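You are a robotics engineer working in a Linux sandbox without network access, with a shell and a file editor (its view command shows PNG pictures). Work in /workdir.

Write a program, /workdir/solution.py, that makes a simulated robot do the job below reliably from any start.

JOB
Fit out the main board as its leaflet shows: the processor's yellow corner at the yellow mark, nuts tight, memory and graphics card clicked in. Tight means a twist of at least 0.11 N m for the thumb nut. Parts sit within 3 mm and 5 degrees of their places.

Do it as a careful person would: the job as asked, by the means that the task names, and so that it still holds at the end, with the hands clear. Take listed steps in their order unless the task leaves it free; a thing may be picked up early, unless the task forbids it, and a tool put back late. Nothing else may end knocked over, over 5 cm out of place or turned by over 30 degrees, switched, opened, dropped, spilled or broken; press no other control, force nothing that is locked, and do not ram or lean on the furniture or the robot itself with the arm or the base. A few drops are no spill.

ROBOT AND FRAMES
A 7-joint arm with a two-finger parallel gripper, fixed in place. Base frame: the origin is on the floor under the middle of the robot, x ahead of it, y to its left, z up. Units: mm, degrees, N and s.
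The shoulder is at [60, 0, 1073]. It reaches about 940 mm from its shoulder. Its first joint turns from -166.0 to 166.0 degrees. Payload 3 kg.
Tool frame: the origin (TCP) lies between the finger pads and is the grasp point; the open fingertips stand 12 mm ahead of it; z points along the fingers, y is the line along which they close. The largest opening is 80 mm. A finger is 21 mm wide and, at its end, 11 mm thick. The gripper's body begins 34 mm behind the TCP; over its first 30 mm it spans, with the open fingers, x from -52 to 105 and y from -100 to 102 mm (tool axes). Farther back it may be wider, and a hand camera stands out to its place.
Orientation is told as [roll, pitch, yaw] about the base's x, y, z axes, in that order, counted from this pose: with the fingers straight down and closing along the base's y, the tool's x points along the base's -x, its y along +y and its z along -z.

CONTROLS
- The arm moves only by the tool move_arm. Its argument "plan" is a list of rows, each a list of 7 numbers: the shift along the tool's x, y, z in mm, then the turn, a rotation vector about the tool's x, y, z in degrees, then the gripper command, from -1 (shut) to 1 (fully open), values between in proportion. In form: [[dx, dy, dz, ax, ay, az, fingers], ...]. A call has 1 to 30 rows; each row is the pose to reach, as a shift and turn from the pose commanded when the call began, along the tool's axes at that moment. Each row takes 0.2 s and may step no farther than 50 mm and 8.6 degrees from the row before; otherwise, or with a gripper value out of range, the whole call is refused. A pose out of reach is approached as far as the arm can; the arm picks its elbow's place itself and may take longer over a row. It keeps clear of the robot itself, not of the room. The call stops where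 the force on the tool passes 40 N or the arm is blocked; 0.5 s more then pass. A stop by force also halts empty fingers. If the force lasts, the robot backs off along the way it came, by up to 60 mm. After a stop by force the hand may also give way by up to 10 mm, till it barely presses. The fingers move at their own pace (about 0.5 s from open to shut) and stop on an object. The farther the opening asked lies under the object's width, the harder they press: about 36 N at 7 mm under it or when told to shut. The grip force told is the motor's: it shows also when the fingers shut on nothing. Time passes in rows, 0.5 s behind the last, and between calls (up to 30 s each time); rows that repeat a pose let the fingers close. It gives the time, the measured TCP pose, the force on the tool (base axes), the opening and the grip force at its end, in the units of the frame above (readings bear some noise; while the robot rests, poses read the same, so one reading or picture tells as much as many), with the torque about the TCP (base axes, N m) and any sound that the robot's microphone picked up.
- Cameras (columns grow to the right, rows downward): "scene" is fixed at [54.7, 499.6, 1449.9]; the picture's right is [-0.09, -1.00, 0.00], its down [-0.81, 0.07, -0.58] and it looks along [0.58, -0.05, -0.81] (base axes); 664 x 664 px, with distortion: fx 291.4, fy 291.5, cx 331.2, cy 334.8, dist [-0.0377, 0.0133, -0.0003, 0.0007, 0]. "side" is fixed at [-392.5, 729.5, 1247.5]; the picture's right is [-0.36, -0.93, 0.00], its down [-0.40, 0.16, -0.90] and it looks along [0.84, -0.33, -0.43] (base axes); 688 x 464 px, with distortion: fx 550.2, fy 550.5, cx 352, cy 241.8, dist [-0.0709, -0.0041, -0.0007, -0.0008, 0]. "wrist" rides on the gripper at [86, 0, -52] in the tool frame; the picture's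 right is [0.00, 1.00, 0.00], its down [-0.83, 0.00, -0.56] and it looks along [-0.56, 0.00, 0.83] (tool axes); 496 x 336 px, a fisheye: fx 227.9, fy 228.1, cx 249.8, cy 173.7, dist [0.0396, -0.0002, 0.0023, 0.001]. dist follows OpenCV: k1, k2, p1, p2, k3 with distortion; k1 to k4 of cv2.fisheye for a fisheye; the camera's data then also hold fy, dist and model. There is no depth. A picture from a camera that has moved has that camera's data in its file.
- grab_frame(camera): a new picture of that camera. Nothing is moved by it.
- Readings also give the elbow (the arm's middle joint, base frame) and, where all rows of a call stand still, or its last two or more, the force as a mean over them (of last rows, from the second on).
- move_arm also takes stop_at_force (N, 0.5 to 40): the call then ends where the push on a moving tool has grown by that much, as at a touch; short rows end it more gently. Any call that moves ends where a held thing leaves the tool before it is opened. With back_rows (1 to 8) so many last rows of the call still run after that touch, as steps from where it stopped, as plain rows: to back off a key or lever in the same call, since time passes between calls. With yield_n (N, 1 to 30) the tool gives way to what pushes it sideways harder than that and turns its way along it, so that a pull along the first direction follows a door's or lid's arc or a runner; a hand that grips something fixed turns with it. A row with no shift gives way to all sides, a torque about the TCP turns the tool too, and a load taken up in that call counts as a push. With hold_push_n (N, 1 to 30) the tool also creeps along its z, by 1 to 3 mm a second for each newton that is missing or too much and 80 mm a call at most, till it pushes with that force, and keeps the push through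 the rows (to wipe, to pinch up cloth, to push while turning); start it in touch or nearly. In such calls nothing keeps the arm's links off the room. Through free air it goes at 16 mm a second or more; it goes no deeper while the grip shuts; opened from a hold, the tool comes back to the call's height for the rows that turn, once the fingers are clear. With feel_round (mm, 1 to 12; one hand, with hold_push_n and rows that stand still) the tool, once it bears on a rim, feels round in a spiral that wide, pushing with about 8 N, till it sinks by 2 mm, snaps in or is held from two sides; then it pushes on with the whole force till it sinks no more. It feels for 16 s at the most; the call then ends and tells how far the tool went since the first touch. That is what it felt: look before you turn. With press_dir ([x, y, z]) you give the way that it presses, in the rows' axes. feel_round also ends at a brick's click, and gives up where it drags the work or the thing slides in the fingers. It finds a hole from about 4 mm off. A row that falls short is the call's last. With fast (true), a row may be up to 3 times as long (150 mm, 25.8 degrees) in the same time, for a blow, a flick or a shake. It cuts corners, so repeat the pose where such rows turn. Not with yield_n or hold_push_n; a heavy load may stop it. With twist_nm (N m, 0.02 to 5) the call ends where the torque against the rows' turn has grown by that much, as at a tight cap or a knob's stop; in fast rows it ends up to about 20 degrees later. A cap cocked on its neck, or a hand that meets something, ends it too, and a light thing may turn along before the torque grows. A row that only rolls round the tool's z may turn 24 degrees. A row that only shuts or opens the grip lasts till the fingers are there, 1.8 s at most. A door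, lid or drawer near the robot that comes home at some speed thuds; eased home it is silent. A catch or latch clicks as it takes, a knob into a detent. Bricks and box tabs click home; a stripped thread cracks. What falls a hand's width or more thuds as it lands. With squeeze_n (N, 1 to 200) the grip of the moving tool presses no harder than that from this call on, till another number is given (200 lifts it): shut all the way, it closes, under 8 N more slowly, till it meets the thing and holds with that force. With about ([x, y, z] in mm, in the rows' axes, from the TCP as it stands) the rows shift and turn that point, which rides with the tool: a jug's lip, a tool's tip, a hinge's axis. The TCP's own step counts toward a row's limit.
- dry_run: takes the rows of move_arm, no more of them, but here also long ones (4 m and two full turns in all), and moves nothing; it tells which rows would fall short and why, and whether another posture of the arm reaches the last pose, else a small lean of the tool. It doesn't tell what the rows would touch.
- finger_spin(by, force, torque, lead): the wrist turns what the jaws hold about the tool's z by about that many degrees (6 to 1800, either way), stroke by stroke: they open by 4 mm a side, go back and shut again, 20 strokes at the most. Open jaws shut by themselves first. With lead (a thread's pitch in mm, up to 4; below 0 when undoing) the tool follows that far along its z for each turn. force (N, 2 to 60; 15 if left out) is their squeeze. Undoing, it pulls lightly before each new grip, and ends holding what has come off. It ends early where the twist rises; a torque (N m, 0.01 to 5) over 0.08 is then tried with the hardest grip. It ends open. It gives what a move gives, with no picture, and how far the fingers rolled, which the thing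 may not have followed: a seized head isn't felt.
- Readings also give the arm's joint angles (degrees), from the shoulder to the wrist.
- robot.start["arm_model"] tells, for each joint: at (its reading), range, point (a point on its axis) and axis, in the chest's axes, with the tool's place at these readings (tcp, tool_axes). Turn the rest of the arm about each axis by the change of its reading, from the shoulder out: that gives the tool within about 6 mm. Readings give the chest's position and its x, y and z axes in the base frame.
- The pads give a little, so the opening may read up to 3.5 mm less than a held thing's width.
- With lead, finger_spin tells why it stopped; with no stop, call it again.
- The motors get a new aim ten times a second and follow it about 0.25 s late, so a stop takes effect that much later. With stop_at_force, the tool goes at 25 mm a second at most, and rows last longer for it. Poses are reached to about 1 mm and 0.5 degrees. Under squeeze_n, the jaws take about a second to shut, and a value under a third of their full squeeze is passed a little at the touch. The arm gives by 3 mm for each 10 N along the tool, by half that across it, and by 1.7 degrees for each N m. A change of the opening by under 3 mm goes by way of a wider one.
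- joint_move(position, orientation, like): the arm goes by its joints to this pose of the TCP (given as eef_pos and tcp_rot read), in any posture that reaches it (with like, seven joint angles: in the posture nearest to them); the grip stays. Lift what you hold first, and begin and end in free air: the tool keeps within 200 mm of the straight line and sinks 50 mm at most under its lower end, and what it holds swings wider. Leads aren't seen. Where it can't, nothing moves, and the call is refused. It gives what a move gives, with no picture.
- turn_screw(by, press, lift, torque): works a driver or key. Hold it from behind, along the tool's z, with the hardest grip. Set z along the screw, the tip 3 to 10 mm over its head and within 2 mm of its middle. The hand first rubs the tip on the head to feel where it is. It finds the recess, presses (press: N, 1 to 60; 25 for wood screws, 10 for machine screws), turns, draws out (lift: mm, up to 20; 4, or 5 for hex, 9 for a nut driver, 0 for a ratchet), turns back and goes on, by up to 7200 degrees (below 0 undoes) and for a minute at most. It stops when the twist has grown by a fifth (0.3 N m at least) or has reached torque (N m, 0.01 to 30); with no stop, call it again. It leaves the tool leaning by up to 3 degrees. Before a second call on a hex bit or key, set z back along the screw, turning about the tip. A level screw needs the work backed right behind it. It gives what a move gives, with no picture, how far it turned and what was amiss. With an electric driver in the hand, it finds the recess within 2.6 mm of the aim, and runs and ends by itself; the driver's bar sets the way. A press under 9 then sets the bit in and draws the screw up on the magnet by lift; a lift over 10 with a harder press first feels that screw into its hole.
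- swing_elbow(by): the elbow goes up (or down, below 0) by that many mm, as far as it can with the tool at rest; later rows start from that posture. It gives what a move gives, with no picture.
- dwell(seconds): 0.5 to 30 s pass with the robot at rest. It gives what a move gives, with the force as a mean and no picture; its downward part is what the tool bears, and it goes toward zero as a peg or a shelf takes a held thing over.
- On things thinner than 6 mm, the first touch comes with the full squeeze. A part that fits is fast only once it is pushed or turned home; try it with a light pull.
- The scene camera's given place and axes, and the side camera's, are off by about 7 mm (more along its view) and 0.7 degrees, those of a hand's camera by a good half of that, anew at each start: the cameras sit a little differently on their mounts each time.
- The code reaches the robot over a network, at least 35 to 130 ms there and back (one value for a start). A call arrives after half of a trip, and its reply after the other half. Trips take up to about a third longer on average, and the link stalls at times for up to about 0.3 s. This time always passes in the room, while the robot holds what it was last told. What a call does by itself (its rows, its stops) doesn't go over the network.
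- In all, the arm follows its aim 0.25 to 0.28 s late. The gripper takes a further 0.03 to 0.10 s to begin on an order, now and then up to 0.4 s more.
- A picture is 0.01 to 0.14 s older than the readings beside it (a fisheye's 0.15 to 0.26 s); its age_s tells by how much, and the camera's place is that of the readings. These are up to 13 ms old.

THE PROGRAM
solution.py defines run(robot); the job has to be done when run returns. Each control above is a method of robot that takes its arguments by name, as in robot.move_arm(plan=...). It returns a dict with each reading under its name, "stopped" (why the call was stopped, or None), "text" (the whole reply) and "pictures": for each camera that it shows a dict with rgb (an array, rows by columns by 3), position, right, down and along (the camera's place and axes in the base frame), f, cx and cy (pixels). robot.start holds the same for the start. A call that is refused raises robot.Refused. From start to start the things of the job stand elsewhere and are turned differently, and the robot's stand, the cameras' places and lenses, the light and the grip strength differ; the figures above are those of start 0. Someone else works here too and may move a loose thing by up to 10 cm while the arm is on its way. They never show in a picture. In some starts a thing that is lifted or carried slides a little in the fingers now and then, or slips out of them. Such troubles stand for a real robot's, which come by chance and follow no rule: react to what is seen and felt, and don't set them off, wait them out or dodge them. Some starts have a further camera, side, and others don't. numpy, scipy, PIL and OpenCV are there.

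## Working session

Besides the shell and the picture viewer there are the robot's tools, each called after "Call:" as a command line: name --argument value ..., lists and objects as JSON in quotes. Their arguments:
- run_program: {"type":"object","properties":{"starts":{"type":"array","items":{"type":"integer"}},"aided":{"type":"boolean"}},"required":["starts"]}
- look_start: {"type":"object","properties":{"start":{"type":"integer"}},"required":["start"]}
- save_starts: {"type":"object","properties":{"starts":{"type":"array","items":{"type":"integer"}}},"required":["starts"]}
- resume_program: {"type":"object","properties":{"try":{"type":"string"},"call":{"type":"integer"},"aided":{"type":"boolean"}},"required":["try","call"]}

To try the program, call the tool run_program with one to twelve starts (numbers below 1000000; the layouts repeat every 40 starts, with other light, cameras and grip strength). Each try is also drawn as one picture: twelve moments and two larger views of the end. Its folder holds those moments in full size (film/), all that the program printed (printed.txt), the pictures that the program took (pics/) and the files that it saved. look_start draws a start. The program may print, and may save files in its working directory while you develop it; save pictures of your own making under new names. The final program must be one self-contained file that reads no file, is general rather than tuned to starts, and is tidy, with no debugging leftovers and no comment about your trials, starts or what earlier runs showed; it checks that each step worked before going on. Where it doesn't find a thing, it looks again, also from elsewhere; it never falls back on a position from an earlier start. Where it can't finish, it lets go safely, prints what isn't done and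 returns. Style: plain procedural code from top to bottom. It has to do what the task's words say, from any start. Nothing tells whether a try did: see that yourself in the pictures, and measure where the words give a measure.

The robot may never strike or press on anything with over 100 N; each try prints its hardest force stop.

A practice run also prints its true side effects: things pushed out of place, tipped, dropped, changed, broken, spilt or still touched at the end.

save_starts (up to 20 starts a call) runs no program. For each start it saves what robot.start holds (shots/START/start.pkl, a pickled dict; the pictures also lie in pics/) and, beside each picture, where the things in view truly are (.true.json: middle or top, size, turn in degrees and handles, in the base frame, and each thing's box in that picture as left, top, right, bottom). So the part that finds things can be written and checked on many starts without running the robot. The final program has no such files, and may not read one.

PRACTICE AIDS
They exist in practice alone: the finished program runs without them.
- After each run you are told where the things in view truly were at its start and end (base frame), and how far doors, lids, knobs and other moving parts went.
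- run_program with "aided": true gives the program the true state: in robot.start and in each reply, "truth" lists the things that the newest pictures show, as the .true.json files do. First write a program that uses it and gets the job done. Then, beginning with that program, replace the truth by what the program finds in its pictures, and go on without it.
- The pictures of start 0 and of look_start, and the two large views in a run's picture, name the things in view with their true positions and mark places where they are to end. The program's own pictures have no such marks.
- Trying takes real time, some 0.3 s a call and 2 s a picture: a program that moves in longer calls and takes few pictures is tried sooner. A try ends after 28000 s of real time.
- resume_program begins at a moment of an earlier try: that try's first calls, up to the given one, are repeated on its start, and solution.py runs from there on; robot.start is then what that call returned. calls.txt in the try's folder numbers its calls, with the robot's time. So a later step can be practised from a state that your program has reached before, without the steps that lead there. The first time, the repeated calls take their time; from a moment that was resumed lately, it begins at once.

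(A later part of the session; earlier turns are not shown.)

```bash
cd /workdir; ls; wc -l src/*
```

```text
__pycache__
build.sh
dev
pics
runs
shots
solution.py
src
start0
tab.py
   60 src/10_geometry.py
  313 src/20_vision.py
  185 src/30_models.py
   94 src/35_room.py
  199 src/40_motion.py
  257 src/50_find.py
  427 src/60_handle.py
   68 src/62_slide.py
   90 src/65_drag.py
   81 src/67_card.py
  279 src/70_fit.py
 2053 total
```

```bash
cd /workdir; cat src/70_fit.py
```

```text
# ---------------------------------------------------------------- fitting

# For each part: the height over its seat from which it is aimed, how exactly, and the height under which it is in.
ENTRY = {"processor": (5.5, 0.35, 1.95), "water block": (15, 0.7, 4), "thumb nut": (13.5, 0.5, 6.2),
         "memory stick": (14, 0.6, 7), "graphics card": (14, 0.5, 2.5)}
PITCH = 0.8  # of the studs' thread
TIGHT = 0.11  # N m


def over(seat, height):
    """The tool's pose with the held part so high over its seat."""
    return raised(state["board"] @ seat, height) @ inverse(state["held"]["pose"])


def offset_from(seat):
    """The held part's frame, told from its seat."""
    return inverse(state["board"] @ seat) @ state["tool"] @ state["held"]["pose"]


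def aim_at(seat, height, within):
    """Holds the part exactly over its seat, by pictures that show both."""
    for _ in range(4):
        settle(over(seat, height), within)
        view = snap()
        see_held(view)
        if not see_board(view):
            raise Trouble("the main board is no longer where it was seen")
        debug("aim", D(offset_from(seat)))
        if np.linalg.norm(offset_from(seat)[:2, 3]) < within and offset_from(seat)[2, 3] > height - 2:
            return


def set_in(place):
    """Carries the held part to its place and lowers it in. Returns the seat that it took."""
    kind = state["held"]["kind"]
    aim_height, within, inside = ENTRY[kind]
    for _ in range(3):
        seat = cheapest(seats(kind, place, inverse(state["held"]["pose"])),
                        lambda seat: crowding(over(seat, 4), state["width"] + 9, obstacles()))[1]
        travel(over(seat, aim_height + 18))
        view = snap()
        see_held(view)
        if see_board(view):
            break
        check_board()
    for attempt in range(4):
        aim_at(seat, aim_height, within)
        move(over(seat, -3), step=1.2, stop_at_force=4)
        brief("down " + D(offset_from(seat)))
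        if offset_from(seat)[2, 3] > inside:
            push_down(9 if kind in PLATES else 4, 7)
            brief("lean " + D(offset_from(seat)))
        if offset_from(seat)[2, 3] > inside and attempt and not state["clicked"]:
            push_down(7, 3, feel_round=1.5)
            brief("feel " + D(offset_from(seat)))
        on_socket = kind == "processor" and attempt and offset_from(seat)[2, 3] < 3  # the fingertips may bear on it
        if offset_from(seat)[2, 3] <= inside or on_socket or state["clicked"]:
            return seat
        go(raised(state["aim"], aim_height - offset_from(seat)[2, 3]), step=3)
    raise Trouble(f"the {kind} does not go in")


def press_home():
    """Pushes the held part down till its latch has clicked, and eases off."""
    for force in (15, 22, 28):
        push_down(force, 8)
        brief("press")
        if state["clicked"] and force > 15:
            break
    push_down(2, 3)
    if not state["clicked"]:
        raise Trouble(f"the {state['held']['kind']} did not click in")


def see_fitted(kind, seat, view, heights=(0,)):
    """A part's frame told from its seat, and the share of its outline that shows there."""
    see_board(view)
    place = state["board"] @ seat
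    pose, share = best_fit(PARTS[kind]["outline"], [raised(place, z) for z in heights], [view], (1, 1, 2, 1, 1, 1))
    debug("fitted?", kind, D(inverse(place) @ pose), round(share, 2))
    return inverse(place) @ pose, share


def spin_nut(seat, height, **options):
    """One run of finger_spin on a nut so high over its seat. Tells whether the twist rose to the torque asked."""
    set_fingers(24)
    tips = carry(state["board"] @ seat, (0, 0, 17.3 + max(height, 0)))
    settle(frame(tips, (0, 0, yaw_of(state["tool"]))) @ DOWNWARD, 0.6)
    reply = note(state["robot"].finger_spin(lead=PITCH, **options))
    state.update(aim=state["tool"], opening=state["width"])
    brief("spin %s " % options + D(inverse(state["board"] @ seat) @ state["tool"] @ DOWNWARD))
    return "twist" in (reply["stopped"] or "")


def nut_height(seat):
    """How high the nut under the hand stands over its seat."""
    offset, share = see_fitted("thumb nut", seat, snap(), (0, 2, 4, 6))
    if share < 0.45 or np.linalg.norm(offset[:2, 3]) > 3:
        raise Trouble("the thumb nut is not on its stud")
    return offset[2, 3]


def tighten(seat, height):
    """Spins the nut down its stud, draws it up with the hardest grip, and tests its twist."""
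    state["held"] = None
    for _ in range(6):
        angle = float(np.clip(360 * (height + 0.8) / PITCH, 300, 1200))
        seated = spin_nut(seat, height, by=angle, force=20, torque=0.08)
        height = nut_height(seat)
        if seated and height < 1.2:
            break
    for reserve in (0.02, 0.015, 0.01, 0.005):
        spin_nut(seat, 0, by=400, force=60, torque=2 * TIGHT)
        if spin_nut(seat, 0, by=60, force=60, torque=TIGHT + reserve) and nut_height(seat) < 1.2:
            return
    raise Trouble("the thumb nut does not get tight")


def check_fitted(kind, seat):
    """Looks whether a part sits in its place, if need be from a second side."""
    view = snap()
    for turn in (50, -50, None):
        offset, share = see_fitted(kind, seat, view)
        distance, angle = gap(np.eye(4), offset)
        if share > 0.5 and distance < 2.2 and angle < 1.7:
            return
        if turn:
            middle = (state["board"] @ seat)[:3, 3]
            view = look(middle, 170, bearing(middle) + turn, 55)
    raise Trouble(f"the {kind} does not sit in its place")


def take(kind, place):
    """Gets a part into the hand; it is set down and taken anew till it is held as it has to be."""
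    for _ in range(16):
        held = state["held"]
        if not held:
            fetch_board()
            if kind in PLATES:
                fetch_holder(kind)
            pick_up(kind, place)
        elif kind == "memory stick" and lean_of(held["pose"]) > 135:
            topple_stick()
        elif held["loosely"] and kind == "memory stick":
            grip_anew()
        elif held["loosely"]:
            stow_card()
        elif ready(kind, inverse(held["gripped"])):
            return
        elif kind == "thumb nut":
            turn_nut(place)
        elif kind == "processor":
            stand_processor()
        else:
            lean_stick()
    raise Trouble(f"the {kind} could not be stood upright")


def clear_holder():
    """Stands the graphics card back between its clips if it has fallen across the holder."""
    kind, place = STEPS[-1]
    cards = [part["pose"] for part in state["loose"] if part["kind"] == kind]
    if any(tilt_of(card) > 10 and on_holder(card[:3, 3]) for card in cards):
        fetch_holder(kind)
        find_holder()
        state["loose"] = [part for part in state["loose"] if part["kind"] != "memory stick"]
        for home in PARTS["memory stick"]["homes"]:  # they may stand hidden under it
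            expect("memory stick", state["holder"] @ shift(*home))
        pick_up(kind, place)
    if state["held"]:
        stow_card()
        survey()


def resume(kind):
    """Looks at a part that has been let go at its seat. Tells whether it could be finished there."""
    seat, state["placed"] = state["placed"], None
    middle = (state["board"] @ seat)[:3, 3]
    offset, share = see_fitted(kind, seat, look(middle, 150, bearing(middle) + 30, 50), (0, 3, 6, 9))
    if share > 0.5 and kind == "thumb nut":
        state["placed"] = seat
        set_fingers(24)
        travel(frame(middle + (0, 0, 60), (0, 0, bearing(middle) + 45)) @ DOWNWARD)
        tighten(seat, offset[2, 3])
        return True
    if share > 0.5:
        expect(kind, state["board"] @ seat @ offset)
    else:
        set_fingers(80)
        survey([kind])
    return False


def install(kind, place):
    """Takes a part and fits it."""
    if state["placed"] is None or not resume(kind):
        take(kind, place)
        state["clicked"] = False
        seat = set_in(place)
        if kind in PLATES:
            press_home()
        state["placed"] = seat
        if kind == "thumb nut":
            tighten(seat, offset_from(seat)[2, 3])
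    let_go()
    check_fitted(kind, state["placed"])
    state["fitted"].append((kind, state["placed"]))
    state.update(placed=None, slides=[])


# ---------------------------------------------------------------- the job

def unwind():
    """Takes the arm back to its first posture if its wrist has wound itself up."""
    robot = state["robot"]
    if abs(state["reply"]["joint angles"][4]) > 100:
        move(at_height(state["aim"], CLEAR_Z + 150))
        note(robot.joint_move(position=robot.start["eef_pos"], orientation=robot.start["tcp_rot"],
                              like=robot.start["joint angles"]))
        state["aim"] = state["tool"]


def recover():
    """After a trouble: frees the hand, rises, and looks where the things are now."""
    where, lost = state["tool"][:3, 3], state["held"] is not None and not holds()
    if lost:
        place = STEPS[len(state["fitted"])][1]
        if state["held"]["kind"] == "thumb nut" and np.hypot(*carry(inverse(state["board"] @ place), where)[:2]) < 15:
            state["placed"] = place  # it may have dropped onto its stud
        state.update(held=None, empty=[], losses=state["losses"][-1:] + [np.r_[where[:2], BOARD_Z]])
    if not state["held"]:
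        set_fingers(max(state["opening"], state["width"] + 5))
    move(raised(state["aim"], max(CLEAR_Z + 20 - where[2], 0)), step=8)
    unwind()
    check_board()
    if state["held"]:
        state["held"]["troubles"] += 1
        if state["held"]["troubles"] > 1:
            put_aside()
    if not state["held"] and state["placed"] is None and len(state["fitted"]) < len(STEPS):
        set_fingers(80)
        survey([STEPS[len(state["fitted"])][0]])


def persist(action, *arguments):
    """Does a step, and tries again after a trouble."""
    for attempt in range(16):
        try:
            if attempt:
                recover()
            return action(*arguments)
        except Trouble as trouble:
            debug("TROUBLE", trouble)
            brief()
            last = trouble
    raise last


def run(robot):
    begin(robot)
    home = state["tool"]
    try:
        calibrate()
        survey()
        for kind, place in STEPS:
            debug("=====", kind)
            if kind not in ("processor", "graphics card"):
                persist(clear_holder)
            persist(install, kind, place)
    except (Trouble, Impasse, robot.Refused) as trouble:
        left = ", ".join(kind for kind, _ in STEPS[len(state["fitted"]):])
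        print(f"Stopped: {trouble}. Not fitted: {left}.")
    try:
        if state["held"] and holds():
            put_aside()
        persist(return_holder)
        travel(home)
    except (Trouble, Impasse, robot.Refused) as trouble:
        print(f"Not tidied up: {trouble}.")
```

```bash
cd /workdir; cat src/50_find.py; cat src/40_motion.py
```

```text
# ---------------------------------------------------------------- finding the things

SURE, CLEAR = 0.63, 0.72  # a part counts as found, and as known beyond doubt, if so much of its outline shows
FARTHEST = 950.0  # things are looked for up to so far from the shoulder


def rough_places(name, mix, least, size, z):
    """Where a large coloured thing may lie: where it was last seen, by the fixed camera, by sweeping the hand's."""
    if name in state:
        yield state[name][:3, 3]
    middle = np.array([SHOULDER[0] + 300, 0, z])
    scene = make_view(state["robot"].grab_frame(camera="scene")["pictures"]["scene"])
    near = [place for place in patches(scene, middle, 950, mix, least, size)
            if 250 < np.linalg.norm((place - SHOULDER)[:2]) < FARTHEST]
    yield from near[:2]
    for yaw in (45, 0, 90, -45):
        spot = carry(shift(*SHOULDER[:2]) @ spin(z=yaw), (620, 0, z))
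        yield from patches(look(spot, 400, yaw, 75), spot, 350, mix, least, size, 1)


def board_in_sight(eye):
    """The board's outline, less what the fitted parts and the held one hide."""
    things = fitted_things()
    if state["held"]:
        things.append((state["tool"] @ state["held"]["pose"], PARTS[state["held"]["kind"]]["boxes"]))
    rows = BOARD
    for pose, boxes in things:
        to_part = inverse(pose) @ state["board"]
        rows = rows[~hidden_by(carry(to_part, eye), carry(to_part, rows[:, :3]), boxes)]
    return rows


def spot_board(view, near):
    """The board's pose in one picture, and the share of its outline that shows there."""
    found = None, 0.0
    for place in patches(view, near, 230, GREEN, 0.15, 170, 1):
        for span, step in ((24, 4), (65, 5)):
            if found[1] < 0.5:
                guesses = search(BOARD, place, span, step, yawed(range(0, 360, 3)), view, 2.5)
                found = best_fit(board_in_sight, guesses, [view], (8, 8, 8, 0, 0, 5))
    return found


def find_board():
    """Finds the main board from above."""
    for place in rough_places("board", GREEN, 0.15, 170, BOARD_Z):
        for yaw in (0, 40):
            view = look(place, 290, bearing(place) + yaw, 80)
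            pose, share = spot_board(view, place)
            if share > 0.4:
                return pose, view
    raise Trouble("the main board was not found")


def calibrate():
    """Finds the board and, by seeing it from all sides, the camera's true place on the hand."""
    told = state["mount"]
    for _ in range(3):
        board, view = find_board()
        views = [view] + [look(board[:3, 3], distance, bearing(board[:3, 3]) + yaw, dip)
                          for yaw, distance, dip in ((-70, 200, 58), (0, 220, 40), (75, 200, 62), (150, 200, 72))]
        board, _ = fit(BOARD, board, views, (8, 8, 8, 0, 0, 2), (14, 11, 8, 6, 4, 3, 2, 2), (5, 5, 5, 1, 1, 1))
        debug("calibrated", P(board), state["mount"][:3, 3])
        if min(fit(BOARD, board, [view], (0.2, 0.2, 0.2, 0, 0, 0), (2,))[1] for view in views) > 0.45:
            state["board"] = board
            return
        state["mount"] = told
    raise Trouble("the camera could not be calibrated on the main board")


def see_board(view):
    """Brings the board's pose up to date from a picture. Tells whether it lay about where it was before."""
    board, share = fit(board_in_sight, state["board"], [view], (3, 3, 0.1, 0, 0, 1), (8, 5, 3, 2, 2))
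    debug("board", D(inverse(state["board"]) @ board), round(share, 2))
    if share > 0.4:
        state["board"] = board
    return share > 0.4


def check_board():
    """Looks at the board from above, and searches for it if it has been moved."""
    place = state["board"][:3, 3]
    if not see_board(look(place, 240, bearing(place), 70)):
        state["board"] = at_height(find_board()[0], place[2])
        place = state["board"][:3, 3]
        if not see_board(look(place, 220, bearing(place) + 60, 65)):
            raise Trouble("the main board was not found")


def find_holder():
    """Finds the parts holder from above; returns the picture."""
    for place in rough_places("holder", PINK, 0.2, 240, HOLDER_Z):
        for turn in (0, -50):
            view = look(place, 330, bearing(place) + turn, 75)
            for middle in patches(view, place, 250, PINK, 0.2, 240, 1):
                guesses = search(HOLDER, middle, 126, 6, yawed(bearing(middle) + np.arange(-150, -61, 2)), view, 4)
                guesses += [state["holder"]] if "holder" in state else []
                holder, share = best_fit(HOLDER, guesses, [view], (8, 8, 0.1, 0, 0, 4))
                debug("holder", P(holder), round(share, 2))
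                if share > 0.41:
                    state["holder"] = holder
                    return view
    raise Trouble("the parts holder was not found")


def plainest(kind, views, place):
    """The views in the form that best shows a loose part at this place, with the fitted parts as screens."""
    if kind == "thumb nut":  # against the dark board, only the plain light tells exactly where its edges are
        views = [dict(by_hue(view), plain=view) if on_board(place) else by_hue(view) for view in views]
    return [dict(view, screens=fitted_things()) for view in views]


def resting_guesses(kind, rests, view, patch):
    """Likely poses of a part that rests in one of these ways with its coloured spot on the line of sight to a patch."""
    spot, _, _, size = PARTS[kind]["spot"]
    eye = camera_of(view)[:3, 3]
    levels = [COOLER_Z, BOARD_Z, *(HOLDER_Z + high[2] for _, high in HOLDER_BOXES[1:3]), HOLDER_Z, TABLE_Z]
    guesses = []
    for turn, height, yaw_step in rests:
        rise = height + carry(turn, spot)[2]
        places = [eye + (patch - eye) * (z + rise - eye[2]) / (patch[2] - eye[2]) for z in levels]
        place = min(places, key=lambda place: abs(ground_under(place) + rise - place[2]))
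        turns = yawed(range(0, 360, yaw_step), turn @ shift(*-np.array(spot)))
        guesses += search(PARTS[kind]["outline"], place, max(0.4 * size, 4), max(size / 10, 2), turns, view, 1.5,
                          1 if len(rests) > 1 else 2)
    return guesses


def loose_fit(kind, guess, views, slack):
    """A loose part fitted to the views. Its share counts less if it has fallen, and where it would sink into things."""
    fallen = slack == FALLEN_SLACK
    reaches = (9, 7, 5, 3, 2, 2) if fallen else (7, 5, 3, 2, 2)
    pose, share = fit(PARTS[kind]["outline"], guess, views, slack, reaches, least=PARTS[kind]["points"])
    if any(other == kind and gap(state["board"] @ place, pose)[0] < 15 for other, place in state["fitted"]):
        share = 0.0
    if fallen:
        sunk = -clearance(carry(pose, box_points(PARTS[kind]["boxes"], 8)), obstacles()[:3] + fitted_things())
        share -= 0.05 + 0.015 * max(sunk - 2, 0)
    return {"kind": kind, "pose": pose, "share": share, "slack": slack}


def clearest(parts):
    return max(parts, key=lambda part: part["share"])


def sighting(kind, views, patch):
    """The part whose coloured spot shows at a patch of the last view: at rest as usual, or else fallen."""
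    model, views = PARTS[kind], plainest(kind, views, patch)
    found = [loose_fit(kind, guess, views, model["slack"])
             for guess in resting_guesses(kind, model["rests"], views[-1], patch)]
    if clearest(found)["share"] < CLEAR:
        for guess in resting_guesses(kind, model["falls"], views[-1], patch):
            found.append(loose_fit(kind, guess, views[-1:], FALLEN_SLACK))
        if len(views) > 1:  # one view tells their distance poorly
            fallen = sorted((part for part in found if part["slack"] == FALLEN_SLACK), key=lambda part: -part["share"])
            found = [part for part in found if part["slack"] != FALLEN_SLACK]
            for part in fallen[:4]:
                sight = unit(part["pose"][:3, 3] - camera_of(views[-1])[:3, 3])
                found += [loose_fit(kind, shift(*(k * sight)) @ part["pose"], views, FALLEN_SLACK) for k in (-9, 0, 9)]
    return clearest(found)


def hints(kind, view, middle, span):
    """Places where a part's coloured spot may show: on the holder's places for it, then on patches of its colour."""
    spot, mix, least, size = PARTS[kind]["spot"]
    for home in PARTS[kind]["homes"]:
        place = carry(state["holder"] @ shift(*home), [spot])
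        if np.linalg.norm(place - middle) < span and in_sight(view, place).all():
            yield place[0]
    found = patches(plainest(kind, [view], middle)[0], middle, span, mix, least, size, 16)
    found = [patch for patch in found if np.linalg.norm((patch - SHOULDER)[:2]) < FARTHEST]
    yield from [patch for patch in found if not explained(kind, view, patch)][:wanted(kind) + 4]


def explained(kind, view, patch):
    """Tells whether a patch shows a fitted part, a thing of like colour, or a place that has been found empty."""
    eye, spot = camera_of(view)[:3, 3], PARTS[kind]["spot"][0]
    places = [carry(state["board"] @ place, spot) for other, place in state["fitted"] if other == kind]
    places += [carry(state["board"], place) for place in LOOKALIKES.get(kind, ())]
    places += [place for other, place in state["empty"] if other == kind]
    if kind == "processor":
        places += [part["pose"][:3, 3] for part in state["loose"]
                   if part["kind"] == "thumb nut" and part["share"] > CLEAR]
    return any(np.linalg.norm(np.cross(place - eye, unit(patch - eye))) < 9 for place in places)


def remember(kind, view, patch):
    """Notes the loose part that shows at a patch, unless it is known better."""
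    seen = sighting(kind, [view], patch)
    if explained(kind, view, carry(seen["pose"], PARTS[kind]["spot"][0])):
        return
    same = [part for part in state["loose"] if part["kind"] == kind and gap(part["pose"], seen["pose"])[0] < 14]
    if seen["share"] > 0.47 and not same:
        state["loose"].append(seen)
    elif same and seen["share"] > same[0]["share"]:
        same[0].update(seen)


def expect(kind, pose):
    """Notes a loose part where it has been left."""
    state["loose"].append({"kind": kind, "pose": pose, "share": 1.0, "slack": FALLEN_SLACK})


def forget(part):
    state["loose"] = [other for other in state["loose"] if other is not part]


def wanted(kind):
    """How many parts of a kind are still to be fitted."""
    return sum(other == kind for other, _ in STEPS) - sum(other == kind for other, _ in state["fitted"])


def missing(kind):
    """Tells whether fewer parts of a kind have been seen clearly than are still to be fitted."""
    return sum(part["kind"] == kind and part["share"] > SURE for part in state["loose"]) < wanted(kind)


def survey(needed=PARTS):
    """Looks where a part was lost, over the holder and round it, till the needed kinds of parts are found."""
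    state["loose"] = []
    aside = (0, 80, -80)[state["surveys"] % 3]
    view = find_holder()
    middle = carry(state["holder"], (0, 0, 20))
    spots = [(-90, -80, 40), (40, -60, -50), (-120, 40, -40), (150, 100, 30), (200, -120, 0), (-250, -100, 0),
             (0, 200, 0), (400, 0, 0)]
    spots = [(carry(state["holder"], (x, y, 20)), turn) for x, y, turn in spots]
    spots = [(place, 0) for place in state["losses"][::-1]] + spots
    spots += [(state["board"][:3, 3], turn) for turn in (-60, 60, 150)]
    for index, (place, turn) in enumerate([*spots, (None, 0)]):
        for kind in filter(missing, reversed(PARTS)):
            for patch in hints(kind, view, middle, 270):
                remember(kind, view, patch)
                if not missing(kind):
                    break
        if place is None or (index > 0 and not any(map(missing, needed))):
            break
        middle = place
        view = look(middle, 230, bearing(middle) + turn + aside, 66)
    ranked = sorted(state["loose"], key=lambda part: -part["share"])
    debug("survey", *["\n   %s %s %.2f" % (p["kind"], P(p["pose"]), p["share"]) for p in ranked])
    state["loose"] = [part for kind in PARTS for part in [p for p in ranked if p["kind"] == kind][:wanted(kind)]]
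    state["surveys"] += 1


def loose_parts(kind):
    """The loose parts of a kind; if none is known, they are searched for from several sides."""
    for count in range(4):
        parts = [part for part in state["loose"] if part["kind"] == kind]
        if parts:
            return parts
        if count == 2:
            state["empty"] = []
        if count < 3:
            survey([kind])
    raise Impasse(f"no {kind} was found")


# ---------------------------------------------------------------- moving the arm

SHOULDER = np.array([60.0, 0.0, 1073.0])
STRETCH = 704.0  # farthest place of the wrist from the shoulder that is used
CLEAR_Z = 830.0  # low things that the job does not use end under this height
CARRY_Z = 803.0  # and those next to the holder under this

state = {}


class Trouble(Exception):
    """A step did not work, and may be tried again."""


class Impasse(Exception):
    """The job cannot go on."""


def note(reply):
    """Keeps a reply's readings."""
    pose = np.eye(4)
    pose[:3, :3] = Rotation.from_euler("xyz", reply["tcp_rot"], degrees=True).as_matrix() @ DOWNWARD[:3, :3]
    pose[:3, 3] = reply["eef_pos"]
    state.update(reply=reply, tool=pose, width=reply["width"])
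    if "snap" in str(reply.get("heard")) or "click" in str(reply.get("heard")):
        state["clicked"] = True
    return reply


def begin(robot):
    note(robot.start)
    told = make_view(robot.start["pictures"]["wrist"])["told"]
    state.update(robot=robot, aim=state["tool"], opening=state["width"], mount=inverse(state["tool"]) @ told,
                 loose=[], fitted=[], met=[], slides=[], empty=[], losses=[], held=None, placed=None, surveys=0,
                 clicked=False, drawn=np.eye(4))


def send(poses, **options):
    """One call of move_arm through these poses. Tells whether it ran to its end."""
    steps = [inverse(state["aim"]) @ pose for pose in poses]
    fingers = float(np.clip(state["opening"] / 40 - 1, -1, 1))
    plan = [[*map(float, step[:3, 3]), *map(float, turn_of(step)), fingers] for step in steps]
    reply = note(state["robot"].move_arm(plan=plan, **options))
    ended = reply["stopped"] is None and "out of reach" not in reply["text"]
    resting = len(poses) > 1 and np.allclose(poses[-1], poses[-2])
    adrift = "hold_push_n" in options or (resting and gap(poses[-1], state["tool"])[0] > 3.5)  # a push shifts the aim
    debug("   adrift", D(inverse(state["tool"]) @ poses[-1]), options, only=adrift and ended)
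    state["aim"] = poses[-1] if ended and not adrift else state["tool"]
    return ended


def bearing(place):
    """The direction from the shoulder to a place."""
    return np.degrees(np.arctan2(place[1] - SHOULDER[1], place[0] - SHOULDER[0]))


def wrist_roll(pose):
    """The last joint's angle at a pose, about; of the two ways round, the one nearer the joint's middle."""
    return wrap(bearing(pose[:3, 3]) - yaw_of(pose) + 45) - 45


def wrist_bend(pose):
    """The last joint but one's angle at a pose, about."""
    flange = carry(pose, (0, 0, -207)) - SHOULDER
    lean = np.arctan2(pose[:3, 2] @ unit(flange * (1, 1, 0)), -pose[2, 2])
    out, up = np.hypot(*flange[:2]) - 88 * np.cos(lean), flange[2] - 88 * np.sin(lean)
    span, upper_arm, forearm = np.hypot(out, up), 326.6, 392.8
    fold = np.arccos(np.clip((forearm ** 2 + span ** 2 - upper_arm ** 2) / (2 * forearm * span), -1, 1))
    return 78 + np.degrees(np.arctan2(up, out) - fold - lean)


def overreach(pose):
    """By how much a tool pose lies beyond the arm's stretch; below 0 within it."""
    flange = carry(pose, (0, 0, -207)) - SHOULDER
    along = flange @ pose[:3, 2]
    return np.hypot(along, np.linalg.norm(flange - along * pose[:3, 2]) - 88) - STRETCH


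def path(start, goal, step):
    """Poses on the straight way between two poses, rolling the way that the wrist allows."""
    roll = wrap(yaw_of(goal) - yaw_of(start))
    expected = state["reply"]["joint angles"][6] + wrap(bearing(goal[:3, 3]) - bearing(start[:3, 3])) - roll
    if abs(roll) > 25:
        roll += 360 * round((expected - wrist_roll(goal)) / 360)
    lean = turn_of(inverse(spin(z=roll) @ start) @ goal)
    way = goal[:3, 3] - start[:3, 3]
    count = max(1, int(np.ceil(max(np.linalg.norm(way) / step, (abs(roll) + np.linalg.norm(lean)) / 8.3) - 0.01)))
    poses = []
    for share in np.arange(1, count + 1) / count:
        poses.append(spin(z=roll * share) @ start @ frame(turn=lean * share))
        poses[-1][:3, 3] = start[:3, 3] + way * share
    return poses


def follow(poses, **options):
    """Takes the tool through the poses. Tells whether it got to the last."""
    rows = [row for before, pose in zip([state["aim"], *poses], poses) for row in path(before, pose, 48)]
    return all(send(rows[first:first + 24], **options) for first in range(0, len(rows), 24))


def move(goal, step=45.0, rest=0, **options):
    return follow(path(state["aim"], goal, step) + [goal] * rest, **options)


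def go(goal, **options):
    """A move through free air."""
    if not move(goal, **options):
        raise Trouble("the arm was stopped on its way")


def raised(pose, height):
    return shift(z=height) @ pose


def withdrawn(tool, distance):
    """The tool drawn back from a grip: upward, or along its fingers if one of them stands over the other."""
    return tool @ shift(z=-distance) if abs(tool[2, 1]) > 0.2 else raised(tool, distance)


def at_height(pose, z):
    return raised(pose, z - pose[2, 3])


def within_reach(pose):
    """The pose, drawn level toward the shoulder as far as the arm's stretch asks."""
    while overreach(pose) > 0:
        pose = shift(*(2 * unit((SHOULDER - pose[:3, 3]) * (1, 1, 0)))) @ pose
    return pose


def too_low(pose, points):
    """By how much the hand, or what it carries between holder and board, is lower than is safe among unknown things."""
    floor = CLEAR_Z if state["surveys"] else CLEAR_Z + 50
    lowest = carry(pose, points)[:, 2].min() + (CLEAR_Z - CARRY_Z if state["held"] else 0)
    return floor - min(lowest, carry(pose, HAND_POINTS)[:, 2].min())


def travel(goal, rest=2):
    """Up, across above the things on the way, and down to the goal."""
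    start, points, things = state["aim"], moving_points(), obstacles()
    for rise in range(0, 200, 10):
        ends = [raised(pose, max(too_low(pose, points) + rise, 0)) for pose in (start, goal)]
        across = [within_reach(pose) for pose in path(*ends, 28)[:-1]] + ends[1:]
        if room_along(across, points, things) > 14:
            break
    if not follow(path(start, ends[0], 30) + across + path(ends[1], goal, 30) + [goal] * rest):
        raise Trouble("the arm was stopped on its way")


def settle(goal, within=0.4):
    """Brings the tool exactly to a nearby pose: small strokes work the joints' friction off."""
    for _ in range(5):
        if not follow(path(state["aim"], goal, 5) + [raised(goal, 0.2 * (row % 2)) for row in range(1, 7)]):
            raise Trouble("the arm was stopped on its way")
        error = state["tool"][:3, 3] - goal[:3, 3]
        turn_error = turn_of(inverse(goal) @ state["tool"])
        if np.linalg.norm(error * (1, 1, 0.6)) < within and np.linalg.norm(turn_error) < within:
            return
        state["aim"] = shift(*(0.6 * error)) @ state["aim"] @ frame(turn=0.6 * turn_error)


def downward():
    """The way down in the axes of the tool."""
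    return list(map(float, -state["aim"][2, :3]))


def push_down(force, rows, **options):
    send([state["aim"]] * rows, hold_push_n=force, press_dir=downward(), **options)


def set_fingers(opening, squeeze=200):
    """Opens or shuts the fingers to so many mm."""
    state["opening"] = opening
    send([state["aim"]] * 2, squeeze_n=squeeze)


def snap():
    """A wrist picture; the tool must have come to rest."""
    picture = state["robot"].grab_frame(camera="wrist")["pictures"]["wrist"]
    return make_view(picture, state["tool"], state["width"])


def viewpoint(target, distance, yaw, dip):
    """The tool pose at which the camera looks at a target along a yaw, dip degrees below level."""
    camera_dip = np.degrees(np.arcsin(state["mount"][2, 2]))
    pose = spin(z=yaw) @ spin(y=dip - camera_dip) @ DOWNWARD
    pose[:3, 3] = np.array(target) - carry(pose @ state["mount"], (0, 0, distance))
    return pose


def look(target, distance, yaw, dip):
    """Goes to a viewpoint, no lower than is safe, and takes a picture."""
    pose, points, things = within_reach(viewpoint(target, distance, yaw, dip)), moving_points(), obstacles()
    while too_low(pose, points) > 0 or clearance(carry(pose, points), things) < 15:
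        pose = within_reach(raised(pose, 5))
    travel(pose)
    return snap()
```

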